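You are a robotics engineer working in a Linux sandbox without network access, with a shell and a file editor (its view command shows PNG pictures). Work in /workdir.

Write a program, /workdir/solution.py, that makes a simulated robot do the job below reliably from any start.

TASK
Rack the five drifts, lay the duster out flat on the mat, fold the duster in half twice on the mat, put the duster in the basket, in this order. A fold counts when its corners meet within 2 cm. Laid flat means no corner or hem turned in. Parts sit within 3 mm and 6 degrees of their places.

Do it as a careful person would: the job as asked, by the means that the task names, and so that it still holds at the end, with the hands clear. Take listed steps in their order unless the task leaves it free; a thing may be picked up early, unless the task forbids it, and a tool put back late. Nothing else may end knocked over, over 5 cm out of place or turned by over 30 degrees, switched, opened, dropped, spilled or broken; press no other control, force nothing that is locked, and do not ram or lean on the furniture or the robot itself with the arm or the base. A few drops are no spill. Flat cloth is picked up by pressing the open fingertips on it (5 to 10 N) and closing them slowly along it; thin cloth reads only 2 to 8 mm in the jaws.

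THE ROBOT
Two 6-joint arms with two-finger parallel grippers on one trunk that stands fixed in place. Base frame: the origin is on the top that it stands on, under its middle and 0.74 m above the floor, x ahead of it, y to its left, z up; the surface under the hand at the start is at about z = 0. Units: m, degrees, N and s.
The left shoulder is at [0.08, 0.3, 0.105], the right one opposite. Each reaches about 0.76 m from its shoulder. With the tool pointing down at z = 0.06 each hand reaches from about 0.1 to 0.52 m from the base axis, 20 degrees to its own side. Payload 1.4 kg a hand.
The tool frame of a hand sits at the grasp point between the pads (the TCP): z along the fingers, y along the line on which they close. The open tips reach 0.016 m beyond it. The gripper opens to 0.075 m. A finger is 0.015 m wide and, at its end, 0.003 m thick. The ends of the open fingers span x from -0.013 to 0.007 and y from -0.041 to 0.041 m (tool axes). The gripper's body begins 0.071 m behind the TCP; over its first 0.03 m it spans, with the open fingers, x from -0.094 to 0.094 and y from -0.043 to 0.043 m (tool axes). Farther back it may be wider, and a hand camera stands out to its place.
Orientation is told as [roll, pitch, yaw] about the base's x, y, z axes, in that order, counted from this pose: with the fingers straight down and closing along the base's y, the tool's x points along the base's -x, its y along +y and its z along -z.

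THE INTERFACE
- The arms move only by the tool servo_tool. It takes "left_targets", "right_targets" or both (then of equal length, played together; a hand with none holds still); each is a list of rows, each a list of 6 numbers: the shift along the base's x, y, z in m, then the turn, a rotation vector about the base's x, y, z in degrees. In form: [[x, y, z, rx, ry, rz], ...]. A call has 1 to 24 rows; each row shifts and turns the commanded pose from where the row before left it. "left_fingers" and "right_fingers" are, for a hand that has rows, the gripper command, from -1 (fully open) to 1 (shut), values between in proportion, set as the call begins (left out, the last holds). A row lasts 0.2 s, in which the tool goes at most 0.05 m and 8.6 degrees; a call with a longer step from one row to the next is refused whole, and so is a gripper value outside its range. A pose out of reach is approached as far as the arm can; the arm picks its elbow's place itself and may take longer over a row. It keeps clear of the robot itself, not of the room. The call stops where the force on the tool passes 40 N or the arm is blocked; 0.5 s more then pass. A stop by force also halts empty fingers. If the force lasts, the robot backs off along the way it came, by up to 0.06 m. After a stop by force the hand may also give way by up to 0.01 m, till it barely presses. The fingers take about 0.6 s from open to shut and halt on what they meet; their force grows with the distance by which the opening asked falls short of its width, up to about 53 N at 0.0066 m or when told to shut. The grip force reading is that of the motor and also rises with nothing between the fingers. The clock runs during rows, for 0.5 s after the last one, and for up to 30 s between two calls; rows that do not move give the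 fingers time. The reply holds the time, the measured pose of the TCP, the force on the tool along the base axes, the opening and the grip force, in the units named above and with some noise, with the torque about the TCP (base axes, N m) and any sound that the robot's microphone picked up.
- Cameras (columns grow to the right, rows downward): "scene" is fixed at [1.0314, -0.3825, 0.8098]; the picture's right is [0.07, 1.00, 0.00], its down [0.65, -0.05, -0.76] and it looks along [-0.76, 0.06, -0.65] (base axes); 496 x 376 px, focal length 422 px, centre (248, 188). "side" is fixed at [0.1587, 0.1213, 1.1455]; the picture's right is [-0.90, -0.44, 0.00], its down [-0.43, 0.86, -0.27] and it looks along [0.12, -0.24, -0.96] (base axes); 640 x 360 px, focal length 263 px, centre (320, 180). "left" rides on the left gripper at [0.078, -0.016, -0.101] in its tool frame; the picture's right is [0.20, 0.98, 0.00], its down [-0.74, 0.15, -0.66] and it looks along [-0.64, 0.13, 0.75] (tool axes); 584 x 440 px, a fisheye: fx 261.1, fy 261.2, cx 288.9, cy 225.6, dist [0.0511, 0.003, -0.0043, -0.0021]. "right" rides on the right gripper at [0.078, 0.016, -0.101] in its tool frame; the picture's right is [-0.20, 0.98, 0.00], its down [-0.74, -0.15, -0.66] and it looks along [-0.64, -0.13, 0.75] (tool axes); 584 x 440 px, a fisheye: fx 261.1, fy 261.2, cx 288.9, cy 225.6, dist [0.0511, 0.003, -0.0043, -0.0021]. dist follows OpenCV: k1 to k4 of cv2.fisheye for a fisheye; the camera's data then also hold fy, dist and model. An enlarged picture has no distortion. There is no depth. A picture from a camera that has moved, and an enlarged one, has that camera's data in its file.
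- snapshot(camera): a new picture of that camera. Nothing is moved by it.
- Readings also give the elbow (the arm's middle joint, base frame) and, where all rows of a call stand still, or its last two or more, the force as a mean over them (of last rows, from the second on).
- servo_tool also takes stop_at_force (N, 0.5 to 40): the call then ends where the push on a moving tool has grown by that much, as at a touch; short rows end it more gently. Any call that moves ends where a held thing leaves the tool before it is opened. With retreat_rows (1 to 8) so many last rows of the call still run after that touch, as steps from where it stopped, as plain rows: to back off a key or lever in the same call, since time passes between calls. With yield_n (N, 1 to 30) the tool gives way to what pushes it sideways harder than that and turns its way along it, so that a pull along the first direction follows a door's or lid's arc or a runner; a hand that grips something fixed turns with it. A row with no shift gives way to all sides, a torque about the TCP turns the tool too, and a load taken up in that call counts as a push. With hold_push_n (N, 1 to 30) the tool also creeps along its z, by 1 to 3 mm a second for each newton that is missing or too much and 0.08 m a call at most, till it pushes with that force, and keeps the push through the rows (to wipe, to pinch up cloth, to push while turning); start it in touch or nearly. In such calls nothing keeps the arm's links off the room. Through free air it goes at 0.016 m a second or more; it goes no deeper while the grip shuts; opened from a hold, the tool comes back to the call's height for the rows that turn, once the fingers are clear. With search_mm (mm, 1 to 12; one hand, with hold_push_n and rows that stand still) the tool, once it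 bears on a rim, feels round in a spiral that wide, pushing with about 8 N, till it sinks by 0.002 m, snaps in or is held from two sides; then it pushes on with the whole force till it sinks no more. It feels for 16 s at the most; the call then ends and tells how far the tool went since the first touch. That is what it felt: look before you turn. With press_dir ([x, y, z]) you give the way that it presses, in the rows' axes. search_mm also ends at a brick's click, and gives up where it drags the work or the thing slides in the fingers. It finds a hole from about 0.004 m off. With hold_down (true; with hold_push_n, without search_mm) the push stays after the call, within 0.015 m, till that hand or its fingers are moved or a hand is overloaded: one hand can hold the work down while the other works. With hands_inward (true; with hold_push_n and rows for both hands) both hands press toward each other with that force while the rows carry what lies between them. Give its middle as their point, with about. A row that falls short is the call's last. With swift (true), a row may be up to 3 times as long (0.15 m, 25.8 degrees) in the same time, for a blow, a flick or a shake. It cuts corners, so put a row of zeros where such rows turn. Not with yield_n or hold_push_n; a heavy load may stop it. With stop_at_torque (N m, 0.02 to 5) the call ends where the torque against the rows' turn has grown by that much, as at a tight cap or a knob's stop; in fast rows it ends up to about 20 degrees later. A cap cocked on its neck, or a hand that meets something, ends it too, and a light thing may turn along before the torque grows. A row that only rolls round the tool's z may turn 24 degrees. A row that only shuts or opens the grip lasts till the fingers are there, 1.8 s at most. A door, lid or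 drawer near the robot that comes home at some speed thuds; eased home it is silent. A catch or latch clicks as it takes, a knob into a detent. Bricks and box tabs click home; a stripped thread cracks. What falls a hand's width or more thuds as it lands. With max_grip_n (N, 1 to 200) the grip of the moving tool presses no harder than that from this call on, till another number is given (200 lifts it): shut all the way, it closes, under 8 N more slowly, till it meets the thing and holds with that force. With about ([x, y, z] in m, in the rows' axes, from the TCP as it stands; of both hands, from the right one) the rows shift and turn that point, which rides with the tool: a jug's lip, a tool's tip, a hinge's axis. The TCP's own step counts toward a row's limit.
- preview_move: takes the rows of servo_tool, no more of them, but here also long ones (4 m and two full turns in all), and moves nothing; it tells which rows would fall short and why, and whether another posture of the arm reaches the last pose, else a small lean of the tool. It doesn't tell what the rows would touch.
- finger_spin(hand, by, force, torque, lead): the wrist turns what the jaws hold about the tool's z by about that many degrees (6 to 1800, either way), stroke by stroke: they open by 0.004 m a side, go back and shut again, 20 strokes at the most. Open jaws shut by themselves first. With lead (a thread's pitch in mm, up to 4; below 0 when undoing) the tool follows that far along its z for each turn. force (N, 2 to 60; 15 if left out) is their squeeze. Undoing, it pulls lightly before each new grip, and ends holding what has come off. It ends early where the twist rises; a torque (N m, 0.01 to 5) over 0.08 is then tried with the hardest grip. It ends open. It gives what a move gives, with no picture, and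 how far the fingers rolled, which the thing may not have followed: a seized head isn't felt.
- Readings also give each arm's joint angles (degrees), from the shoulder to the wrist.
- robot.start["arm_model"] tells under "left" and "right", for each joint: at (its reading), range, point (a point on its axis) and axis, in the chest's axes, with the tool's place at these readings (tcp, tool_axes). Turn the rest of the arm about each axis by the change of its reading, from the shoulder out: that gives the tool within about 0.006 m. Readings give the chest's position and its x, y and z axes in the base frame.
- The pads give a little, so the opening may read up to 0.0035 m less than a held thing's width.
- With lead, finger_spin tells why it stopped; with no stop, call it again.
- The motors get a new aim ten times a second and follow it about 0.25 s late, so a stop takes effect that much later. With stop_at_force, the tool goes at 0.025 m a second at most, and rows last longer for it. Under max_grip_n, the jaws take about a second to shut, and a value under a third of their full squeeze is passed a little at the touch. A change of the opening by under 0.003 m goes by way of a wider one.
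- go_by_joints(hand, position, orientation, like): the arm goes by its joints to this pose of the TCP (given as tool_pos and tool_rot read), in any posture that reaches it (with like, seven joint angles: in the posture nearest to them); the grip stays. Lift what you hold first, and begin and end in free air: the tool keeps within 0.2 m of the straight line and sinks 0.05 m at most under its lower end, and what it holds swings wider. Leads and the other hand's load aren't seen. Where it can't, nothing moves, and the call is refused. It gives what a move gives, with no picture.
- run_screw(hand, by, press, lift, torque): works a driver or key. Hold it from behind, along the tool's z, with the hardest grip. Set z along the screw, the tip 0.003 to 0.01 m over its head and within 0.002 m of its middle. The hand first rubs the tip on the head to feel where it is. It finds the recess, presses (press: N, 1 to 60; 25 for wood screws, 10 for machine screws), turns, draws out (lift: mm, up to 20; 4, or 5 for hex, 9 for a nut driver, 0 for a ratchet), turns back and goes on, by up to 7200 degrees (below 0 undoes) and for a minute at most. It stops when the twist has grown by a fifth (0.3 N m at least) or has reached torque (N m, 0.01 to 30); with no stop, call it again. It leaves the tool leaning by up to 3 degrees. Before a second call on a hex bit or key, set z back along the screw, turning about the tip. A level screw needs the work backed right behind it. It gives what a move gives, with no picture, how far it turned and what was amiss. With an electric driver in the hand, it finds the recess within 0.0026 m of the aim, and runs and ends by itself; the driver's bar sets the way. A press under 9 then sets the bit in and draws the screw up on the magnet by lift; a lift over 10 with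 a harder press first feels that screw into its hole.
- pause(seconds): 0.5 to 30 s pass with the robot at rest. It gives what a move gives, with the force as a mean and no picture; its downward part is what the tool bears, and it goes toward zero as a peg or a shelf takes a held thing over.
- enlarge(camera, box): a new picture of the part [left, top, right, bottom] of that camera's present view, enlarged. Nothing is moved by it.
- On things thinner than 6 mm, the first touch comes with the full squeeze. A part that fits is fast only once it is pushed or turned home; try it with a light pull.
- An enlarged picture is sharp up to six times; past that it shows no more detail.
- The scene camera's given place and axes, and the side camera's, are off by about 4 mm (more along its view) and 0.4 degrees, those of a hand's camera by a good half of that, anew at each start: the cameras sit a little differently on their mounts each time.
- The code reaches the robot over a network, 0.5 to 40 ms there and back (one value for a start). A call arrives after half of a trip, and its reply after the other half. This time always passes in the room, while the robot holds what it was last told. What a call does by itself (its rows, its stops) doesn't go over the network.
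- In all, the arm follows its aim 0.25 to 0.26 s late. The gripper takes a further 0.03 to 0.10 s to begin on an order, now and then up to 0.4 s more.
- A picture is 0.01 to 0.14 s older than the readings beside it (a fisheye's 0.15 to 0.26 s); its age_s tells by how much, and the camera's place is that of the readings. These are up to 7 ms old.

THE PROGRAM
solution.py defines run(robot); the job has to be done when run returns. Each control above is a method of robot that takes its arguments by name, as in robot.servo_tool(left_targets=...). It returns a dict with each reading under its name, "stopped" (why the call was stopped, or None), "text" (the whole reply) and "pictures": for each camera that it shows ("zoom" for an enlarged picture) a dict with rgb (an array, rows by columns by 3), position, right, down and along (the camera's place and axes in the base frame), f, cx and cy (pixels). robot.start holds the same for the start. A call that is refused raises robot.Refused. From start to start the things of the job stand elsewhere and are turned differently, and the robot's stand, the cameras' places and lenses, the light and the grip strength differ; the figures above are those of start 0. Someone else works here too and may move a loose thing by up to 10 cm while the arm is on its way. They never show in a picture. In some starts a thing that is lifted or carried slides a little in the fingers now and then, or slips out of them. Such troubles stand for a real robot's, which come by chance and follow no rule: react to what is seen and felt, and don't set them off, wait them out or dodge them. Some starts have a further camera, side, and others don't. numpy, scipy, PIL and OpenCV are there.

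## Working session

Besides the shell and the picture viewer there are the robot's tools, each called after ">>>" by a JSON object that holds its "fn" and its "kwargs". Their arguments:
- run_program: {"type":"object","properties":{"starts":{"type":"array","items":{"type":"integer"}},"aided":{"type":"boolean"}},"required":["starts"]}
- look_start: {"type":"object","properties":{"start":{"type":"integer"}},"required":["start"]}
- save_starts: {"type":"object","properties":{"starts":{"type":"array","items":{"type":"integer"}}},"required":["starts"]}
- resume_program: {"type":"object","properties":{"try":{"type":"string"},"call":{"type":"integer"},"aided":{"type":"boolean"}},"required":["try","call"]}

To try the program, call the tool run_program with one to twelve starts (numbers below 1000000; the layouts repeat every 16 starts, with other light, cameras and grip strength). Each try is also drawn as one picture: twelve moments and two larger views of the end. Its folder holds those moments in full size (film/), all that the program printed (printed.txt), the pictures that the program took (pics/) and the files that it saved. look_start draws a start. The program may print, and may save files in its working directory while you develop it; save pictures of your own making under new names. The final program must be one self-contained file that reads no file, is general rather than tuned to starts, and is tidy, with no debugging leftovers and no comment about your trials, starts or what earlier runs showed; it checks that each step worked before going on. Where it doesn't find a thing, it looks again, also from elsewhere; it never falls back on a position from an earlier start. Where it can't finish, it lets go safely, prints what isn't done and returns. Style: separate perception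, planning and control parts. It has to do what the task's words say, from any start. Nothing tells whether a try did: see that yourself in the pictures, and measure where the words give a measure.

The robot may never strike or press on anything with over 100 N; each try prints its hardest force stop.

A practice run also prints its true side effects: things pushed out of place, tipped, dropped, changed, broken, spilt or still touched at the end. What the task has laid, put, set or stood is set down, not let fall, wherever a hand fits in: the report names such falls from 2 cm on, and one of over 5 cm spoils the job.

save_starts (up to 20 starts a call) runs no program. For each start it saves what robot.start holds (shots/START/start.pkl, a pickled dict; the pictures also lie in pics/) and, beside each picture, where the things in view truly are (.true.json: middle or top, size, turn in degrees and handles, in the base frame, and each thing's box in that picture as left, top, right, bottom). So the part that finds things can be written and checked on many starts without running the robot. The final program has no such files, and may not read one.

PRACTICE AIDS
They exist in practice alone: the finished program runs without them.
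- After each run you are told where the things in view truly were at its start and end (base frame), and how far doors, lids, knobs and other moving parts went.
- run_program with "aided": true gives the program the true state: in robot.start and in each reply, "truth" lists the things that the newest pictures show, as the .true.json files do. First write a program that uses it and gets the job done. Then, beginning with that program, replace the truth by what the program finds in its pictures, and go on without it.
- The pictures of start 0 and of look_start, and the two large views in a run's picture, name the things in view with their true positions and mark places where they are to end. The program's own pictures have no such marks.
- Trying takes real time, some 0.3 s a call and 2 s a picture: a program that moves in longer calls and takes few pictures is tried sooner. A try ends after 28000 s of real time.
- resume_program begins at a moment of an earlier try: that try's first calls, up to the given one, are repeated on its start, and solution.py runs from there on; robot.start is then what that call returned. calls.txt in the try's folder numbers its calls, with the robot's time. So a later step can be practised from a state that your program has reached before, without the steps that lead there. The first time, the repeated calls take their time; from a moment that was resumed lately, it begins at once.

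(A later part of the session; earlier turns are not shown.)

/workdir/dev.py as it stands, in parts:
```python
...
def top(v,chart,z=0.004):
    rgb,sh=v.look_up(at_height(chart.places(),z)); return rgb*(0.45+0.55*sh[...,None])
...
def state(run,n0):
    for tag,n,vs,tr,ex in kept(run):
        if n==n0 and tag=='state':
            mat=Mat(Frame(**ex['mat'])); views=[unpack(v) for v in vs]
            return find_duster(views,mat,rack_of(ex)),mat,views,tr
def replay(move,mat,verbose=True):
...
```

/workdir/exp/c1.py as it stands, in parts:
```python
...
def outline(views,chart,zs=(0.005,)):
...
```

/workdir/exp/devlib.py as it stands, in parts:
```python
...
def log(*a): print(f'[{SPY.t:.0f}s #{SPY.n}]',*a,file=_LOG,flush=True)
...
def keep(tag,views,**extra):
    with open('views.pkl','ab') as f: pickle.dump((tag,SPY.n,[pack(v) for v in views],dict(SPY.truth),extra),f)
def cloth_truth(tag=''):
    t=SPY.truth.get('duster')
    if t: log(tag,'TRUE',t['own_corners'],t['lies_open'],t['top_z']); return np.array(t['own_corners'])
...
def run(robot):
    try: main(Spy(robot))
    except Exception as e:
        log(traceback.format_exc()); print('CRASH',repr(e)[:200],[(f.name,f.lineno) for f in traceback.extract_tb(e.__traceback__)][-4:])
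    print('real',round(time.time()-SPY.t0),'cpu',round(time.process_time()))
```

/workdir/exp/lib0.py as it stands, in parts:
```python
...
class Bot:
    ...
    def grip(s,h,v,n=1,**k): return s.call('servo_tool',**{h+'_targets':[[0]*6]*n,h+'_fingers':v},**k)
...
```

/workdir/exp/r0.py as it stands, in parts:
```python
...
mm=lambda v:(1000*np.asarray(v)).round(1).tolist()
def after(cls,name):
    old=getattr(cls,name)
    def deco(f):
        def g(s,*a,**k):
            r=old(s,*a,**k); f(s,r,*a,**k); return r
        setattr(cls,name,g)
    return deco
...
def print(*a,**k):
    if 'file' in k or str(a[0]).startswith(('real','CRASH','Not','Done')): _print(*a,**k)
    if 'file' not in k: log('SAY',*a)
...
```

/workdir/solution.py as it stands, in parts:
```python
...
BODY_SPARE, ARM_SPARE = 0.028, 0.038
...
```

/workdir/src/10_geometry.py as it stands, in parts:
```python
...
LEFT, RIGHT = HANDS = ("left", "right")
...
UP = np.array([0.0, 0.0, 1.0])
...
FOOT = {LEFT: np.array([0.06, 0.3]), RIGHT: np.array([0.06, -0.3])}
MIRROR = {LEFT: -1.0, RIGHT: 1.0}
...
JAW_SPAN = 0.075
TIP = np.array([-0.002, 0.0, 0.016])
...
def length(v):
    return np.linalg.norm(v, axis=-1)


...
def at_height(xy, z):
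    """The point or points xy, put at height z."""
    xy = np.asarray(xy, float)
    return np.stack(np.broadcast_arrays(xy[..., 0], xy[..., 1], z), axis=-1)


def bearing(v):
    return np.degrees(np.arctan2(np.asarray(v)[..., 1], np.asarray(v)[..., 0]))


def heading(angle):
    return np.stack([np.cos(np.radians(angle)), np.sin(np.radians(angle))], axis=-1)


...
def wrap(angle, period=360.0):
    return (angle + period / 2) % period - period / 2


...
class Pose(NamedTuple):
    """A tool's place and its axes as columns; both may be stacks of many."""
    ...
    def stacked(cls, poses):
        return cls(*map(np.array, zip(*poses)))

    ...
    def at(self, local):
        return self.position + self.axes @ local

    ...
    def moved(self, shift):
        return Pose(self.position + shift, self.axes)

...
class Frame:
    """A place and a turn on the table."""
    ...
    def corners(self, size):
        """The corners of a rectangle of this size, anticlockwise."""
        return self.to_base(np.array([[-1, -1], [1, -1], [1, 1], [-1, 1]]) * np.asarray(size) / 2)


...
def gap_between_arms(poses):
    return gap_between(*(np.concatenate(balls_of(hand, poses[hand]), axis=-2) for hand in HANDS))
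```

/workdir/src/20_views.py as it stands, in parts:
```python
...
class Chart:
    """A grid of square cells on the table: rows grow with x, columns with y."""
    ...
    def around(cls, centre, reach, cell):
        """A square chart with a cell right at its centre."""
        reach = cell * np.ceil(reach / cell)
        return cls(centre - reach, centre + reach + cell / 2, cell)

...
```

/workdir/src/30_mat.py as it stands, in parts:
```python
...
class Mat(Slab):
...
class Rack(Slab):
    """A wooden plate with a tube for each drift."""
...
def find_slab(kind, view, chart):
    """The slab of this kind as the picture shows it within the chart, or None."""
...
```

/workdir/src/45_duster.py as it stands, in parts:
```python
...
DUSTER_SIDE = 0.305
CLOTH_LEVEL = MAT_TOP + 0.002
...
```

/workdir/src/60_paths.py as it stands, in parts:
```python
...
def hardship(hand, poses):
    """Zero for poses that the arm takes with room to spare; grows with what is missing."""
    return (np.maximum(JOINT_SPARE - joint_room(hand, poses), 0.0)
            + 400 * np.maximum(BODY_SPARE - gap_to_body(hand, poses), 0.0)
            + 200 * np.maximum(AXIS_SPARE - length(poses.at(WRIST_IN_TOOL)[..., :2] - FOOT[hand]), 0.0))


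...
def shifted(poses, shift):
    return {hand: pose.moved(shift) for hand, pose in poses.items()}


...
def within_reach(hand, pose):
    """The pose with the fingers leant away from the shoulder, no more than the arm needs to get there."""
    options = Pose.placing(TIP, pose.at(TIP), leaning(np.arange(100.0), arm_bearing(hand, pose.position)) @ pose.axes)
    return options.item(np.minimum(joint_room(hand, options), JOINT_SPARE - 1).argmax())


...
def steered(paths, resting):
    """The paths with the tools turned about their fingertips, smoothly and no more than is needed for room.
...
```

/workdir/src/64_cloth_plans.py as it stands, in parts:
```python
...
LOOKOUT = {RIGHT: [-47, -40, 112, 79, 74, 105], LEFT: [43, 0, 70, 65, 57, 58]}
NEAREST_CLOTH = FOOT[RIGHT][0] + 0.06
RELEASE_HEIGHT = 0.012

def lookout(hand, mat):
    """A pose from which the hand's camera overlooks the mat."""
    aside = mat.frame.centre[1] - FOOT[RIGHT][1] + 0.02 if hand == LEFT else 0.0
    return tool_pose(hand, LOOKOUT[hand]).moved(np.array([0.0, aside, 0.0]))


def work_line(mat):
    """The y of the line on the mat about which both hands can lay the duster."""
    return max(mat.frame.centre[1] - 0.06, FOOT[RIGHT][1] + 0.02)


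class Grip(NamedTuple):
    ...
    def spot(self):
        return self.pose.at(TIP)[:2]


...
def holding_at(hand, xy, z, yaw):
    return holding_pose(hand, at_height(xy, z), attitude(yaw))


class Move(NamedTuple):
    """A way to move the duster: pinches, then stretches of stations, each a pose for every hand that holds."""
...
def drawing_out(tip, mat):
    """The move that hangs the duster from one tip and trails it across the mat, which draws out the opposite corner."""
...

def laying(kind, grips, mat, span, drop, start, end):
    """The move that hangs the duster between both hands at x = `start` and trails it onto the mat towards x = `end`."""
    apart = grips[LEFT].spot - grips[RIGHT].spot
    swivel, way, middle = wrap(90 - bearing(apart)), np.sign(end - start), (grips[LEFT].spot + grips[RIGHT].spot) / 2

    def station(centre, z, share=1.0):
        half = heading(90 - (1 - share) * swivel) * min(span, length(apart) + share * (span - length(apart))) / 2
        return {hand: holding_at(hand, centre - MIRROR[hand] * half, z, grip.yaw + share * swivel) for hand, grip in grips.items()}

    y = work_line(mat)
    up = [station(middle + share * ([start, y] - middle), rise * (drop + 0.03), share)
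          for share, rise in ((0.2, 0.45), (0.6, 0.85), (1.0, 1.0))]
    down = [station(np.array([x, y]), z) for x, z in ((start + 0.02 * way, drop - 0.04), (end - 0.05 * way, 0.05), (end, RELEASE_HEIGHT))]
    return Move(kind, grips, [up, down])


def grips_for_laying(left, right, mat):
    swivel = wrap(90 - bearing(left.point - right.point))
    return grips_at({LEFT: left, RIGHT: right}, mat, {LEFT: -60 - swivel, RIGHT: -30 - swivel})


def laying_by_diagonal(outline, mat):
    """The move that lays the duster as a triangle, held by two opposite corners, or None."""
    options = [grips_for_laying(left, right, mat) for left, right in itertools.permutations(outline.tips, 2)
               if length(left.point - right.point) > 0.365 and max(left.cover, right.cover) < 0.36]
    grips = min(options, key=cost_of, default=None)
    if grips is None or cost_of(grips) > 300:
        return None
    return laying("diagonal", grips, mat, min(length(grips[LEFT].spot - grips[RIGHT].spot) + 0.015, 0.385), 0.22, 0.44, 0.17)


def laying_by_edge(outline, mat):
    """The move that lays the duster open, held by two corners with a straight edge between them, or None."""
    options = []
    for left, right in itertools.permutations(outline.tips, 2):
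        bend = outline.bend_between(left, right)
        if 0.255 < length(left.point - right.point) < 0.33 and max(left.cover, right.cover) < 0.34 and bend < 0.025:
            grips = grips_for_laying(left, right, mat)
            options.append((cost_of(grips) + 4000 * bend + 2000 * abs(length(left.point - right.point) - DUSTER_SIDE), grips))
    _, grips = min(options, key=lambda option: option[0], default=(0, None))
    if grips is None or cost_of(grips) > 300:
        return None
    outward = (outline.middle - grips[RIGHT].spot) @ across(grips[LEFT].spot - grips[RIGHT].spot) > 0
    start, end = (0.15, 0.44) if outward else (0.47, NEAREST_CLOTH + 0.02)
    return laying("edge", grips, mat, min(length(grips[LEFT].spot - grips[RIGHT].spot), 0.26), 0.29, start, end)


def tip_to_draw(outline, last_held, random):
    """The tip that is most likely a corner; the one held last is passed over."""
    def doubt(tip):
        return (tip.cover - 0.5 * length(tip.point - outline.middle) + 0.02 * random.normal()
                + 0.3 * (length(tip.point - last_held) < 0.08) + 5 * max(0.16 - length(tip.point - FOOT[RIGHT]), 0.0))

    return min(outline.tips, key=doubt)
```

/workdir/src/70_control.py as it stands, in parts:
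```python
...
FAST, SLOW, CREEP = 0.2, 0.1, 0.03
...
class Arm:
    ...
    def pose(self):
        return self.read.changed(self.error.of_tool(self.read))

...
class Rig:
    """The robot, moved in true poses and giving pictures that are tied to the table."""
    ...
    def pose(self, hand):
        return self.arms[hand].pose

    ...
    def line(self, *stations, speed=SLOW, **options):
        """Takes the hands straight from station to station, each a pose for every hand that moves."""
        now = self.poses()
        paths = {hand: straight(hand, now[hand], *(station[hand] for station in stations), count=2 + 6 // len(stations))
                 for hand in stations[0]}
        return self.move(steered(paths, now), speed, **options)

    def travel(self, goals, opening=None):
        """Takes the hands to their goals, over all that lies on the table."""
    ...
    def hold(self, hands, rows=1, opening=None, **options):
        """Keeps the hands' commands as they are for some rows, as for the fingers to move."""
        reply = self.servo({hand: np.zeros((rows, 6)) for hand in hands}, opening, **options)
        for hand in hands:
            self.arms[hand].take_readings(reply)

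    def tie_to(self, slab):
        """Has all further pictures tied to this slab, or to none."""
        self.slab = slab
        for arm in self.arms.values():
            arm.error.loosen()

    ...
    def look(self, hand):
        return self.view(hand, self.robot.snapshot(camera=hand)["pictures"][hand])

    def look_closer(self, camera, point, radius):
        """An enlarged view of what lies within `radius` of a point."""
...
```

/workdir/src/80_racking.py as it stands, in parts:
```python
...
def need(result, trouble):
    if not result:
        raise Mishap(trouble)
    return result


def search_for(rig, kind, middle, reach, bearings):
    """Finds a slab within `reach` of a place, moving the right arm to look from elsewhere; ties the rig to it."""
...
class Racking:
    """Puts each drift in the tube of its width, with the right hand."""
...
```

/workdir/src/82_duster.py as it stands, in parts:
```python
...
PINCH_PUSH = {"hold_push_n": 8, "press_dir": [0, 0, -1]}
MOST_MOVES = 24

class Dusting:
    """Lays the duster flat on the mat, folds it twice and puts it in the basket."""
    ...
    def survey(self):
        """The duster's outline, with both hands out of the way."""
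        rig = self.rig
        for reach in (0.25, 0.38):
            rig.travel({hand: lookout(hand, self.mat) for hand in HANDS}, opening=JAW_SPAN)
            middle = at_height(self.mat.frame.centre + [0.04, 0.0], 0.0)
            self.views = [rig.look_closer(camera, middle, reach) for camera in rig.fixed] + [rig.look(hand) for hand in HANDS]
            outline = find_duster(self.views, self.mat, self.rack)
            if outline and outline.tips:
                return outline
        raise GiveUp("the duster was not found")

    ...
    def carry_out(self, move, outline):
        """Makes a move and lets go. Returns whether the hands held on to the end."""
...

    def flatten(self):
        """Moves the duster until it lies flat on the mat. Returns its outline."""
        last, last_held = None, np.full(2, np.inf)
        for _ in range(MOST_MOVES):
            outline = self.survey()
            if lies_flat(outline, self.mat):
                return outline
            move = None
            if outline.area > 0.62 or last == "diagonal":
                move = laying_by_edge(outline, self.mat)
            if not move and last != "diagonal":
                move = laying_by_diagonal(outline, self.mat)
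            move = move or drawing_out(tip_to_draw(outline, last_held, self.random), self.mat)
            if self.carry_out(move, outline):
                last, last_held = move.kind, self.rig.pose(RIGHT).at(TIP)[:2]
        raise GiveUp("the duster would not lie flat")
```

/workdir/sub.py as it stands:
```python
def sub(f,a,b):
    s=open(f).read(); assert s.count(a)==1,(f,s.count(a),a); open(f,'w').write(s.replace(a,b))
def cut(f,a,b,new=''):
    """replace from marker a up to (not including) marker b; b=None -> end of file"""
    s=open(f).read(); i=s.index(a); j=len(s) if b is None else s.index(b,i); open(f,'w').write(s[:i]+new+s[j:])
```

```bash
cd /workdir; python3 - <<'E'
from sub import *
f='src/64_cloth_plans.py'
cut(f,'def laying(kind','def grips_for_laying','''def laying(kind, grips, span, course):
    """The move that hangs the duster between both hands and trails it onto the mat.

    The point midway between the hands rises to the first point of `course` and then follows it.
    """
    apart = grips[LEFT].spot - grips[RIGHT].spot
    swivel, middle = wrap(90 - bearing(apart)), (grips[LEFT].spot + grips[RIGHT].spot) / 2

    def station(centre, z, share=1.0):
        half = heading(90 - (1 - share) * swivel) * min(span, length(apart) + share * (span - length(apart))) / 2
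        return {hand: holding_at(hand, centre - MIRROR[hand] * half, z, grip.yaw + share * swivel) for hand, grip in grips.items()}

    top, *rest = np.array(course)
    up = [station(middle + share * (top[:2] - middle), rise * top[2], share) for share, rise in ((0.2, 0.45), (0.6, 0.85), (1.0, 1.0))]
    return Move(kind, grips, [up, [station(point[:2], point[2]) for point in rest]])


''')
sub(f,'''    return laying("diagonal", grips, mat, min(length(grips[LEFT].spot - grips[RIGHT].spot) + 0.015, 0.385), 0.22, 0.44, 0.17)''',
'''    x, y = mat.frame.centre[0], work_line(mat)
    course = [(x + ahead, y, z) for ahead, z in ((0.23, 0.245), (0.2, 0.2), (0.12, 0.15), (0.0, 0.05), (-0.05, RELEASE_HEIGHT))]
    return laying("diagonal", grips, min(length(grips[LEFT].spot - grips[RIGHT].spot) + 0.015, 0.385), course)''')
cut(f,'    outward = (outline.middle','def tip_to_draw','''    x, y = mat.frame.centre[0], work_line(mat)
    course = [(x + ahead, y + 0.1 * ahead, z) for ahead, z in ((-0.01, 0.32), (0.01, 0.295), (0.14, 0.225), (0.28, 0.07), (0.32, 0.015))]
    return laying("edge", grips, min(length(grips[LEFT].spot - grips[RIGHT].spot) + 0.003, 0.272), course)


def pressing(spots):
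    """The poses in which these hands press their shut fingertips on the cloth, each at its spot."""
    return {hand: holding_at(hand, spot, CLOTH_LEVEL, STROKE_YAW[hand]) for hand, spot in spots.items()}


def flat_place(mat):
    """Where the duster is to lie flat."""
    return Frame(np.array([mat.frame.centre[0] + (mat.size[0] - DUSTER_SIDE) / 2 - 0.004, work_line(mat) + 0.015]), 0.0)


''')
sub(f,'NEAREST_CLOTH = FOOT[RIGHT][0] + 0.06\n','STROKE_YAW = {RIGHT: 0.0, LEFT: -90.0}\n')
f='src/82_duster.py'
sub(f,'''    def flatten(self):''','''    def stroke(self, starts, ends):
        """Presses shut fingertips on the cloth and draws it along the mat, each hand from its start to its end."""
        rig, poses = self.rig, pressing(starts)
        need(rig.travel({hand: within_reach(hand, pose.moved(0.045 * UP)) for hand, pose in poses.items()}, opening=0.01), "the way was blocked")
        for hand in poses:
            rig.look(hand)
        rig.line(shifted(poses, 0.015 * UP), free=False)
        rig.line(shifted(poses, -0.004 * UP), speed=CREEP, free=False)
        rig.hold(poses, rows=3, **STROKE_PUSH)
        for speed in (2 * CREEP, CREEP):
            rig.line({hand: pose.moved((rig.pose(hand).at(TIP)[2] - CLOTH_LEVEL) * UP) for hand, pose in pressing(ends).items()},
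                     speed=speed, free=False, **STROKE_PUSH)
        rig.line(shifted({hand: rig.pose(hand) for hand in poses}, 0.05 * UP), free=False)

    def flatten(self):''')
sub(f,'MOST_MOVES = 24','STROKE_PUSH = {"hold_push_n": 5, "press_dir": [0, 0, -1]}\nMOST_MOVES = 24')
sub('src/70_control.py','''        return self.move(steered(paths, now), speed, **options)''','''        paths = steered(paths, now)
        room = gap_between_arms({**now, **{hand: Pose.stacked(path) for hand, path in paths.items()}}).min()
        return room > min(ARM_SPARE / 3, gap_between_arms(now) - 0.005) and self.move(paths, speed, **options)''')
E
cat > exp/g0.py <<'E'
def setup(robot):
    rig=Rig(robot)
    mat=find_slab(Mat,rig.look_closer('scene',np.array([0.22,-0.25,0]),0.35),Chart.around(np.array([0.22,-0.25]),0.35,0.005)); rig.tie_to(mat)
    rack=Rack(Frame(mat.frame.centre+[-0.005,-0.335],0.0))
    return Dusting(rig,mat,rack)
def racked(robot):
    rig=Rig(robot); rack=search_for(rig,Rack,np.array([0.24,-0.6]),0.24,(-88,-40,-65))
    try:
        if not globals().get('SKIP'): Racking(rig,rack).run()
    except GiveUp as e: print('Not racked',e)
    log('RACKED')
    return Dusting(rig,search_for(rig,Mat,np.array([0.22,-0.25]),0.35,(-47,0,30)),rack)
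def corner_tips(o):
    """near-right, far-right, far-left, near-left"""
    return [max(o.tips,key=lambda t:t.point@d) for d in ([-1,-1],[1,-1],[1,1],[-1,1])]
def peek(D,tag='peek'): keep(tag,[D.rig.look_closer('scene',at_height(D.mat.frame.centre+[0.08,0],0.05),0.27)],mat=D.mat.frame.__dict__); cloth_truth(tag)
@after(Rig,'hold')
def _(s,r,hands,*a,**k):
    if 'hold_push_n' in k and k.get('opening') is None: log('  press',{h:(mm(s.pose(h).at(TIP)),SPY.last[h+'_wrist_force'][2]) for h in hands})
def open_out(D,most=9):
    last,held=None,np.full(2,np.inf)
    for _ in range(most):
        o=D.survey(); move=None
        if last=='edge' and o.area>0.5: return o
        if o.area>0.62 or last=='diagonal': move=laying_by_edge(o,D.mat)
        if not move and last!='diagonal': move=laying_by_diagonal(o,D.mat)
        move=move or drawing_out(tip_to_draw(o,held,D.random),D.mat)
        if D.carry_out(move,o): last,held=move.kind,D.rig.pose(RIGHT).at(TIP)[:2]
def drag_back(D,o):
    c=corner_tips(o); goal=flat_place(D.mat).corners([DUSTER_SIDE-0.05]*2)
    D.stroke({RIGHT:c[0].point+0.035*c[0].inward,LEFT:c[3].point+0.035*c[3].inward},{RIGHT:goal[0],LEFT:goal[3]})
    log('STROKED',{h:mm(D.rig.pose(h).at(TIP)[:2]-goal[i]) for h,i in ((RIGHT,0),(LEFT,3))})
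E
cat > exp/g1.py <<'E'
def main(robot):
    D=racked(robot); t0=SPY.t
    while SPY.t<t0+330:
        o=open_out(D,7)
        if o is None: break
        drag_back(D,o)
    D.survey()
E
./mk r0 f1 g0 g1; python3 fake.py 3 SKIP=1; python3 - <<'E'
from dev import *
for r,n in (('018_start62',248),):
    o,mat,_,_=state(r,n); replay(laying_by_edge(o,mat),mat)
for my in (-.3,-.2):
    mat=Mat(Frame(np.array([.22,my]),0)); g=flat_place(mat).corners([.255]*2)
    for a,b in ((0,3),(1,2),(1,3),(0,2),(2,3)):
        P=pressing({RIGHT:g[a],LEFT:g[b]}); print(g[a],g[b],gap_between_arms(P),[hardship(h,P[h]) for h in P])
E
```

```text
real 6 cpu 7
l [ 0.18 -0.09  0.06] [72 38 64 75 90  2] b0.073 r [ 0.35 -0.27  0.06] [  6  14 100  65  90   6] b0.077 gap 0.057
l [ 0.19 -0.09  0.09] [72 35 62 77 90  0] b0.077 r [ 0.35 -0.27  0.09] [ 4 10 98 69 90  7] b0.071 gap 0.061
l [ 0.19 -0.09  0.12] [72 33 59 79 90 -2] b0.077 r [ 0.34 -0.28  0.12] [ 3  7 95 74 90  7] b0.065 gap 0.066
l [ 0.19 -0.09  0.14] [72 31 56 81 90 -4] b0.078 r [ 0.34 -0.29  0.14] [ 1  4 91 78 90  8] b0.062 gap 0.072
l [ 0.19 -0.09  0.18] [73 28 54 80 91 -8] b0.075 r [ 0.32 -0.3   0.18] [-2 -5 93 78 90 10] b0.060 gap 0.076
l [ 0.2  -0.1   0.21] [ 73  24  53  79  92 -13] b0.073 r [ 0.31 -0.32  0.21] [ -5 -12  93  78  90  11] b0.061 gap 0.086
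l [ 0.2  -0.1   0.24] [ 74  22  51  78  92 -17] b0.073 r [ 0.29 -0.33  0.24] [-10 -19  92  79  90  11] b0.062 gap 0.100
l [ 0.2  -0.11  0.27] [ 73  20  48  76  92 -22] b0.071 r [ 0.28 -0.34  0.27] [-15 -24  89  79  88  11] b0.064 gap 0.117
l [ 0.21 -0.11  0.28] [ 74  19  47  74  93 -26] b0.069 r [ 0.27 -0.35  0.28] [-19 -28  89  80  88  12] b0.064 gap 0.117
l [ 0.21 -0.12  0.3 ] [ 74  19  47  72  93 -31] b0.068 r [ 0.25 -0.36  0.3 ] [-23 -31  88  80  88  12] b0.063 gap 0.118
l [ 0.22 -0.13  0.31] [ 74  18  47  70  94 -36] b0.067 r [ 0.24 -0.38  0.31] [-29 -33  87  81  87  12] b0.063 gap 0.120
l [ 0.22 -0.14  0.32] [ 74  18  48  67  94 -40] b0.068 r [ 0.22 -0.39  0.32] [-37 -35  86  81  84  10] b0.062 gap 0.123

l [ 0.23 -0.14  0.31] [ 73  19  46  69  93 -41] b0.071 r [ 0.23 -0.39  0.31] [-35 -34  87  81  85  11] b0.063 gap 0.119
l [ 0.24 -0.14  0.3 ] [ 73  22  44  71  93 -42] b0.075 r [ 0.24 -0.38  0.3 ] [-33 -32  88  81  85  13] b0.063 gap 0.116
l [ 0.24 -0.13  0.3 ] [ 72  24  41  73  93 -42] b0.079 r [ 0.24 -0.38  0.3 ] [-32 -31  89  80  85  14] b0.064 gap 0.112
l [ 0.29 -0.13  0.27] [ 67  26  43  71  92 -47] b0.101 r [ 0.29 -0.38  0.27] [-24 -22  89  78  89  20] b0.079 gap 0.105
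l [ 0.33 -0.13  0.25] [ 62  30  42  70  92 -52] b0.121 r [ 0.33 -0.38  0.25] [-20 -12  86  76  89  24] b0.092 gap 0.100
l [ 0.37 -0.12  0.22] [ 58  35  39  70  93 -56] b0.138 r [ 0.37 -0.37  0.23] [-17   0  79  77  88  27] b0.103 gap 0.098
l [ 0.42 -0.12  0.17] [ 54  36  51  57  92 -60] b0.154 r [ 0.42 -0.37  0.17] [-14  12  77  73  89  30] b0.119 gap 0.091
l [ 0.47 -0.11  0.12] [ 50  41  55  48  92 -64] b0.168 r [ 0.47 -0.36  0.12] [-12  28  67  73  90  32] b0.128 gap 0.085
l [ 0.51 -0.11  0.07] [ 46  49  54  42  93 -68] b0.182 r [ 0.51 -0.36  0.07] [-10  48  46  81  90  33] b0.111 gap 0.082
l [ 0.53 -0.11  0.05] [ 45  52  53  40  93 -69] b0.187 r [ 0.53 -0.36  0.05] [-10  48  49  75  90  34] b0.127 gap 0.081
l [ 0.54 -0.1   0.03] [ 45  55  51  38  93 -69] b0.194 r [ 0.54 -0.35  0.03] [-9 49 52 69 89 34] b0.142 gap 0.080
l [ 0.55 -0.1   0.01] [ 44  58  49  37  93 -70] b0.199 r [ 0.55 -0.35  0.02] [-9 50 54 64 89 35] b0.157 gap 0.080

[ 0.146  -0.3925] [ 0.146  -0.1375] 0.04461042454221437 [np.float64(0.0), np.float64(0.0)]
[ 0.401  -0.3925] [ 0.401  -0.1375] 0.12855600121191865 [np.float64(0.0), np.float64(0.0)]
[ 0.401  -0.3925] [ 0.146  -0.1375] 0.03297892291576617 [np.float64(0.0), np.float64(0.0)]
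[ 0.146  -0.3925] [ 0.401  -0.1375] 0.18341187178836157 [np.float64(0.0), np.float64(0.0)]
[ 0.401  -0.1375] [ 0.146  -0.1375] 0.0033736074608348016 [np.float64(0.0), np.float64(0.0)]
[ 0.146  -0.3725] [ 0.146  -0.1175] 0.05920901992770309 [np.float64(0.0), np.float64(0.0)]
[ 0.401  -0.3725] [ 0.401  -0.1175] 0.11719803279438051 [np.float64(0.0), np.float64(0.0)]
[ 0.401  -0.3725] [ 0.146  -0.1175] 0.05086834523743903 [np.float64(0.0), np.float64(0.0)]
[ 0.146  -0.3725] [ 0.401  -0.1175] 0.1619982148178394 [np.float64(0.0), np.float64(0.0)]
[ 0.401  -0.1175] [ 0.146  -0.1175] 0.01614516816346677 [np.float64(0.0), np.float64(0.0)]
```

```bash
cd /workdir; python3 - <<'E'
from sub import *
sub('src/82_duster.py','''            rig.travel({hand: lookout(hand, self.mat) for hand in HANDS}, opening=JAW_SPAN)
''','''            any(rig.travel({hand: lookout(hand, self.mat) for hand in HANDS}, opening=JAW_SPAN) for _ in range(3))
''')
E
./mk r0 f1 g0 g1
```

```text
(no output)
```

>>> {"fn": "run_program", "kwargs": {"starts": [56,57,58,59,61,63,65,66,70,71], "aided": true}}

```text
start 56: the program ran to its end; ended at 501 s after 366 calls; force stops 0; side effects: none; picture: runs/020_start56/film.png
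truly, at the start (base frame, m): red bearing drift middle [0.335, -0.569, 0.025], turned -78.0 degrees; purple bearing drift middle [0.354, -0.695, 0.025], turned -18.0 degrees; blue bearing drift middle [0.277, -0.449, 0.028], turned -157.0 degrees; green bearing drift middle [0.41, -0.701, 0.025], turned 49.0 degrees; orange bearing drift middle [0.33, -0.614, 0.025], turned -172.0 degrees; duster middle [0.234, -0.252, 0.028], its own corners [[0.201, -0.309, 0.004], [0.139, -0.246, 0.004], [0.286, -0.221, 0.004], [0.314, -0.307, 0.004]], 20% lying open; mat top [0.22, -0.3, 0.003], turned 90.0 degrees; cloth basket top [0.259, 0.119, 0.004], turned 99.0 degrees; basket middle [0.259, 0.119, 0.02], turned 99.0 degrees; clipboard middle [-0.105, -0.72, 0.009], turned 176.0 degrees
truly, at the end (base frame, m): red bearing drift middle [0.227, -0.683, 0.033], turned -155.0 degrees; purple bearing drift middle [0.227, -0.635, 0.033], turned -27.0 degrees; blue bearing drift middle [0.227, -0.587, 0.033], turned 174.0 degrees; green bearing drift middle [0.175, -0.663, 0.033], turned 28.0 degrees; orange bearing drift middle [0.174, -0.603, 0.042], turned 24.0 degrees; duster middle [0.311, -0.301, 0.016], its own corners [[0.303, -0.427, 0.008], [0.308, -0.385, 0.004], [0.229, -0.116, 0.008], [0.368, -0.304, 0.007]], 32% lying open; mat top [0.22, -0.3, 0.003], turned 90.0 degrees; cloth basket top [0.259, 0.119, 0.004], turned 99.0 degrees; basket middle [0.259, 0.119, 0.02], turned 99.0 degrees
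real 601 cpu 29

start 57: the program ran to its end; ended at 499 s after 383 calls; force stops 0; side effects: none; picture: runs/020_start57/film.png
truly, at the start (base frame, m): red bearing drift middle [0.321, -0.608, 0.025], turned 85.0 degrees; purple bearing drift middle [0.447, -0.515, 0.025], turned -67.0 degrees; blue bearing drift middle [0.366, -0.578, 0.025], turned 33.0 degrees; green bearing drift middle [0.379, -0.647, 0.025], turned 105.0 degrees; orange bearing drift middle [0.342, -0.735, 0.025], turned 169.0 degrees; duster middle [0.233, -0.328, 0.027], its own corners [[0.194, -0.378, 0.004], [0.131, -0.325, 0.004], [0.254, -0.334, 0.063], [0.293, -0.399, 0.008]], 20% lying open; mat top [0.22, -0.3, 0.003], turned 90.0 degrees; cloth basket top [0.21, 0.082, 0.004], turned 98.0 degrees; clipboard middle [-0.105, -0.72, 0.009], turned 176.0 degrees; basket middle [0.21, 0.082, 0.02], turned 98.0 degrees
truly, at the end (base frame, m): red bearing drift middle [0.227, -0.683, 0.033], turned 37.0 degrees; purple bearing drift middle [0.227, -0.635, 0.033], turned -115.0 degrees; blue bearing drift middle [0.227, -0.587, 0.033], turned 13.0 degrees; green bearing drift middle [0.175, -0.663, 0.033], turned 81.0 degrees; orange bearing drift middle [0.175, -0.607, 0.033], turned 159.0 degrees; duster middle [0.367, -0.151, 0.006], its own corners [[0.169, -0.109, 0.02], [0.312, -0.11, 0.004], [0.5, -0.143, -0.105], [0.36, -0.173, 0.004]], 32% lying open; mat top [0.22, -0.3, 0.003], turned 90.0 degrees; cloth basket top [0.21, 0.082, 0.004], turned 98.0 degrees; basket middle [0.21, 0.082, 0.02], turned 98.0 degrees
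real 566 cpu 28

start 58: the program ran to its end; ended at 436 s after 310 calls; force stops 2, the hardest at 46 N; side effects: none; picture: runs/020_start58/film.png
truly, at the start (base frame, m): red bearing drift middle [0.448, -0.59, 0.025], turned -13.0 degrees; purple bearing drift middle [0.331, -0.599, 0.025], turned 35.0 degrees; blue bearing drift middle [0.282, -0.725, 0.025], turned -172.0 degrees; green bearing drift middle [0.322, -0.54, 0.025], turned 99.0 degrees; orange bearing drift middle [0.421, -0.654, 0.025], turned 47.0 degrees; duster middle [0.21, -0.313, 0.023], its own corners [[0.149, -0.327, 0.005], [0.118, -0.255, 0.009], [0.226, -0.354, 0.048], [0.298, -0.379, 0.004]], 23% lying open; mat top [0.22, -0.3, 0.003], turned 90.0 degrees; cloth basket top [0.304, 0.116, 0.004], turned 77.0 degrees; basket middle [0.304, 0.116, 0.02], turned 77.0 degrees; clipboard middle [-0.105, -0.72, 0.009], turned 176.0 degrees
truly, at the end (base frame, m): red bearing drift middle [0.227, -0.683, 0.033], turned -37.0 degrees; purple bearing drift middle [0.227, -0.635, 0.033], turned 25.0 degrees; blue bearing drift middle [0.227, -0.587, 0.033], turned -173.0 degrees; green bearing drift middle [0.175, -0.663, 0.033], turned 78.0 degrees; orange bearing drift middle [0.175, -0.607, 0.033], turned 16.0 degrees; duster middle [0.405, -0.251, -0.01], its own corners [[0.493, -0.389, -0.088], [0.456, -0.139, -0.099], [0.337, -0.142, 0.004], [0.256, -0.385, 0.007]], 54% lying open; mat top [0.22, -0.3, 0.003], turned 90.0 degrees; cloth basket top [0.304, 0.116, 0.004], turned 77.0 degrees; basket middle [0.304, 0.116, 0.02], turned 77.0 degrees
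real 543 cpu 23

start 59: the program ran to its end; ended at 555 s after 426 calls; force stops 0; side effects: none; picture: runs/020_start59/film.png
truly, at the start (base frame, m): red bearing drift middle [0.42, -0.56, 0.025], turned -47.0 degrees; purple bearing drift middle [0.298, -0.74, 0.025], turned -6.0 degrees; blue bearing drift middle [0.316, -0.566, 0.025], turned -155.0 degrees; green bearing drift middle [0.371, -0.598, 0.025], turned 57.0 degrees; orange bearing drift middle [0.255, -0.798, 0.025], turned 53.0 degrees; duster middle [0.265, -0.317, 0.025], its own corners [[0.241, -0.38, 0.004], [0.163, -0.333, 0.006], [0.313, -0.314, 0.06], [0.337, -0.383, 0.004]], 21% lying open; mat top [0.22, -0.3, 0.003], turned 90.0 degrees; cloth basket top [0.289, 0.095, 0.004], turned 95.0 degrees; clipboard middle [-0.105, -0.72, 0.009], turned 176.0 degrees; basket middle [0.289, 0.095, 0.02], turned 95.0 degrees
truly, at the end (base frame, m): red bearing drift middle [0.227, -0.683, 0.033], turned -81.0 degrees; purple bearing drift middle [0.227, -0.635, 0.033], turned -4.0 degrees; blue bearing drift middle [0.227, -0.587, 0.033], turned -175.0 degrees; green bearing drift middle [0.175, -0.663, 0.033], turned 27.0 degrees; orange bearing drift middle [0.175, -0.607, 0.033], turned 67.0 degrees; duster middle [0.281, -0.273, 0.005], its own corners [[0.121, -0.118, 0.004], [0.423, -0.125, 0.027], [0.433, -0.436, 0.007], [0.119, -0.42, 0.004]], 96% lying open; mat top [0.22, -0.3, 0.003], turned 90.0 degrees; cloth basket top [0.289, 0.095, 0.004], turned 95.0 degrees; basket middle [0.289, 0.095, 0.02], turned 95.0 degrees; clipboard middle [-0.105, -0.72, 0.009], turned 176.0 degrees
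real 698 cpu 43

start 61: the program ran to its end; ended at 333 s after 285 calls; force stops 0; side effects: none; picture: runs/020_start61/film.png
truly, at the start (base frame, m): red bearing drift middle [0.354, -0.624, 0.025], turned 160.0 degrees; purple bearing drift middle [0.26, -0.84, 0.025], turned 168.0 degrees; blue bearing drift middle [0.406, -0.551, 0.025], turned -128.0 degrees; green bearing drift middle [0.391, -0.76, 0.025], turned 11.0 degrees; orange bearing drift middle [0.344, -0.836, 0.025], turned -136.0 degrees; duster middle [0.3, -0.301, 0.023], its own corners [[0.257, -0.351, 0.004], [0.2, -0.288, 0.007], [0.382, -0.311, 0.004], [0.365, -0.356, 0.006]], 21% lying open; mat top [0.22, -0.3, 0.003], turned 90.0 degrees; cloth basket top [0.285, 0.118, 0.004], turned 52.0 degrees; basket middle [0.285, 0.118, 0.02], turned 52.0 degrees
truly, at the end (base frame, m): red bearing drift middle [0.227, -0.683, 0.033], turned 146.0 degrees; purple bearing drift middle [0.227, -0.635, 0.033], turned 158.0 degrees; blue bearing drift middle [0.227, -0.587, 0.033], turned -148.0 degrees; green bearing drift middle [0.175, -0.663, 0.033], turned -8.0 degrees; orange bearing drift middle [0.175, -0.607, 0.033], turned -165.0 degrees; duster middle [0.288, -0.3, 0.008], its own corners [[0.122, -0.352, 0.004], [0.248, -0.149, 0.041], [0.267, -0.411, 0.007], [0.414, -0.47, 0.004]], 59% lying open; mat top [0.22, -0.3, 0.003], turned 90.0 degrees; cloth basket top [0.285, 0.118, 0.004], turned 52.0 degrees; basket middle [0.285, 0.118, 0.02], turned 52.0 degrees
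real 376 cpu 23

start 63: the program ran to its end; ended at 395 s after 265 calls; force stops 0; side effects: none; picture: runs/020_start63/film.png
truly, at the start (base frame, m): red bearing drift middle [0.397, -0.666, 0.025], turned 101.0 degrees; purple bearing drift middle [0.378, -0.489, 0.025], turned 42.0 degrees; blue bearing drift middle [0.294, -0.614, 0.025], turned -58.0 degrees; green bearing drift middle [0.365, -0.537, 0.025], turned -135.0 degrees; orange bearing drift middle [0.309, -0.472, 0.025], turned -15.0 degrees; duster middle [0.257, -0.18, 0.025], its own corners [[0.209, -0.22, 0.004], [0.164, -0.146, 0.008], [0.278, -0.186, 0.063], [0.264, -0.273, 0.004]], 20% lying open; mat top [0.22, -0.2, 0.003], turned 90.0 degrees; cloth basket top [0.25, 0.217, 0.004], turned 89.0 degrees; basket middle [0.25, 0.217, 0.02], turned 89.0 degrees; clipboard middle [-0.105, -0.62, 0.009], turned 176.0 degrees
truly, at the end (base frame, m): red bearing drift middle [0.227, -0.583, 0.033], turned 91.0 degrees; purple bearing drift middle [0.227, -0.535, 0.033], turned 17.0 degrees; blue bearing drift middle [0.226, -0.487, 0.033], turned -46.0 degrees; green bearing drift middle [0.175, -0.563, 0.033], turned -154.0 degrees; orange bearing drift middle [0.175, -0.507, 0.033], turned -37.0 degrees; duster middle [0.243, -0.257, 0.008], its own corners [[0.182, -0.035, 0.009], [0.376, -0.262, 0.014], [0.176, -0.459, 0.009], [0.376, -0.262, 0.018]], 46% lying open; mat top [0.22, -0.2, 0.003], turned 90.0 degrees; cloth basket top [0.25, 0.217, 0.004], turned 89.0 degrees; basket middle [0.25, 0.217, 0.02], turned 89.0 degrees
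real 527 cpu 20

start 65: the program ran to its end; ended at 714 s after 553 calls; force stops 2, the hardest at 52 N; side effects: none; picture: runs/020_start65/film.png
truly, at the start (base frame, m): red bearing drift middle [0.152, -0.767, 0.025], turned -18.0 degrees; purple bearing drift middle [0.293, -0.684, 0.025], turned -36.0 degrees; blue bearing drift middle [0.386, -0.652, 0.025], turned -118.0 degrees; green bearing drift middle [0.416, -0.795, 0.025], turned 64.0 degrees; orange bearing drift middle [0.275, -0.807, 0.025], turned 154.0 degrees; duster middle [0.312, -0.309, 0.023], its own corners [[0.254, -0.363, 0.004], [0.213, -0.281, 0.007], [0.404, -0.32, 0.004], [0.34, -0.403, 0.004]], 23% lying open; mat top [0.22, -0.3, 0.003], turned 90.0 degrees; cloth basket top [0.254, 0.107, 0.004], turned 85.0 degrees; basket middle [0.254, 0.107, 0.02], turned 85.0 degrees
truly, at the end (base frame, m): red bearing drift middle [0.227, -0.683, 0.033], turned -66.0 degrees; purple bearing drift middle [0.202, -0.651, 0.017], turned 43.0 degrees; blue bearing drift middle [0.227, -0.587, 0.033], turned -128.0 degrees; green bearing drift middle [0.175, -0.663, 0.033], turned 9.0 degrees; orange bearing drift middle [0.175, -0.607, 0.033], turned 152.0 degrees; duster middle [0.321, -0.363, 0.005], its own corners [[0.507, -0.297, -0.042], [0.3, -0.176, 0.013], [0.097, -0.408, 0.007], [0.369, -0.565, 0.008]], 87% lying open; mat top [0.22, -0.3, 0.003], turned 90.0 degrees; cloth basket top [0.254, 0.107, 0.004], turned 85.0 degrees; basket middle [0.254, 0.107, 0.02], turned 85.0 degrees; clipboard middle [-0.105, -0.72, 0.009], turned 176.0 degrees
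Not racked not all the drifts would go in
real 877 cpu 62

start 66: the program ran to its end; ended at 562 s after 362 calls; force stops 0; side effects: none; picture: runs/020_start66/film.png
truly, at the start (base frame, m): red bearing drift middle [0.355, -0.641, 0.025], turned 169.0 degrees; purple bearing drift middle [0.279, -0.804, 0.025], turned -100.0 degrees; blue bearing drift middle [0.417, -0.64, 0.025], turned -56.0 degrees; green bearing drift middle [0.401, -0.736, 0.025], turned -115.0 degrees; orange bearing drift middle [0.352, -0.593, 0.025], turned -52.0 degrees; duster middle [0.257, -0.333, 0.027], its own corners [[0.227, -0.379, 0.005], [0.162, -0.323, 0.005], [0.284, -0.336, 0.065], [0.33, -0.383, 0.004]], 20% lying open; mat top [0.22, -0.3, 0.003], turned 90.0 degrees; cloth basket top [0.294, 0.088, 0.004], turned 102.0 degrees; basket middle [0.294, 0.088, 0.02], turned 102.0 degrees; clipboard middle [-0.105, -0.72, 0.009], turned 176.0 degrees
truly, at the end (base frame, m): red bearing drift middle [0.227, -0.683, 0.033], turned 153.0 degrees; purple bearing drift middle [0.227, -0.635, 0.033], turned -95.0 degrees; blue bearing drift middle [0.227, -0.587, 0.033], turned -76.0 degrees; green bearing drift middle [0.175, -0.663, 0.033], turned -135.0 degrees; orange bearing drift middle [0.175, -0.607, 0.033], turned -52.0 degrees; duster middle [0.266, -0.26, 0.005], its own corners [[0.415, -0.105, 0.004], [0.421, -0.418, 0.009], [0.108, -0.406, 0.004], [0.121, -0.127, 0.004]], 92% lying open; mat top [0.22, -0.3, 0.003], turned 90.0 degrees; cloth basket top [0.294, 0.088, 0.004], turned 102.0 degrees; basket middle [0.294, 0.088, 0.02], turned 102.0 degrees; clipboard middle [-0.105, -0.72, 0.009], turned 176.0 degrees
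real 751 cpu 29

start 70: the program ran to its end; ended at 390 s after 269 calls; force stops 1, the hardest at 44 N; side effects: none; picture: runs/020_start70/film.png
truly, at the start (base frame, m): red bearing drift middle [0.347, -0.655, 0.025], turned -113.0 degrees; purple bearing drift middle [0.392, -0.455, 0.025], turned -76.0 degrees; blue bearing drift middle [0.327, -0.498, 0.025], turned 173.0 degrees; green bearing drift middle [0.408, -0.546, 0.025], turned 87.0 degrees; orange bearing drift middle [0.295, -0.696, 0.025], turned -63.0 degrees; duster middle [0.183, -0.155, 0.027], its own corners [[0.144, -0.205, 0.004], [0.087, -0.149, 0.005], [0.217, -0.168, 0.067], [0.267, -0.205, 0.004]], 19% lying open; mat top [0.22, -0.2, 0.003], turned 90.0 degrees; cloth basket top [0.261, 0.221, 0.004], turned 83.0 degrees; basket middle [0.261, 0.221, 0.02], turned 83.0 degrees; clipboard middle [-0.105, -0.62, 0.009], turned 176.0 degrees
truly, at the end (base frame, m): red bearing drift middle [0.227, -0.583, 0.033], turned -122.0 degrees; purple bearing drift middle [0.227, -0.535, 0.033], turned -111.0 degrees; blue bearing drift middle [0.227, -0.487, 0.033], turned 171.0 degrees; green bearing drift middle [0.175, -0.563, 0.033], turned 62.0 degrees; orange bearing drift middle [0.175, -0.507, 0.033], turned -66.0 degrees; duster middle [0.394, -0.249, -0.011], its own corners [[0.267, -0.423, 0.004], [0.246, -0.107, 0.004], [0.5, -0.094, -0.083], [0.48, -0.381, -0.102]], 72% lying open; mat top [0.22, -0.2, 0.003], turned 90.0 degrees; cloth basket top [0.261, 0.221, 0.004], turned 83.0 degrees; basket middle [0.261, 0.221, 0.02], turned 83.0 degrees
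real 516 cpu 20

start 71: the program ran to its end; ended at 352 s after 279 calls; force stops 0; side effects: none; picture: runs/020_start71/film.png
truly, at the start (base frame, m): red bearing drift middle [0.347, -0.56, 0.025], turned 130.0 degrees; purple bearing drift middle [0.372, -0.752, 0.025], turned -35.0 degrees; blue bearing drift middle [0.418, -0.669, 0.025], turned 62.0 degrees; green bearing drift middle [0.333, -0.615, 0.025], turned 160.0 degrees; orange bearing drift middle [0.417, -0.615, 0.025], turned -80.0 degrees; duster middle [0.264, -0.302, 0.027], its own corners [[0.213, -0.345, 0.004], [0.167, -0.27, 0.004], [0.298, -0.322, 0.059], [0.32, -0.386, 0.004]], 19% lying open; mat top [0.22, -0.3, 0.003], turned 90.0 degrees; cloth basket top [0.292, 0.094, 0.004], turned 69.0 degrees; basket middle [0.292, 0.094, 0.02], turned 69.0 degrees; clipboard middle [-0.105, -0.72, 0.009], turned 176.0 degrees
truly, at the end (base frame, m): red bearing drift middle [0.227, -0.683, 0.033], turned 170.0 degrees; purple bearing drift middle [0.227, -0.635, 0.033], turned -42.0 degrees; blue bearing drift middle [0.227, -0.587, 0.033], turned 45.0 degrees; green bearing drift middle [0.175, -0.663, 0.033], turned 141.0 degrees; orange bearing drift middle [0.175, -0.607, 0.033], turned -95.0 degrees; duster middle [0.407, -0.258, -0.015], its own corners [[0.361, -0.19, 0.004], [0.455, -0.114, -0.098], [0.47, -0.403, -0.108], [0.267, -0.409, 0.004]], 56% lying open; mat top [0.22, -0.3, 0.003], turned 90.0 degrees; cloth basket top [0.292, 0.094, 0.004], turned 69.0 degrees; basket middle [0.292, 0.094, 0.02], turned 69.0 degrees
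real 408 cpu 23
```

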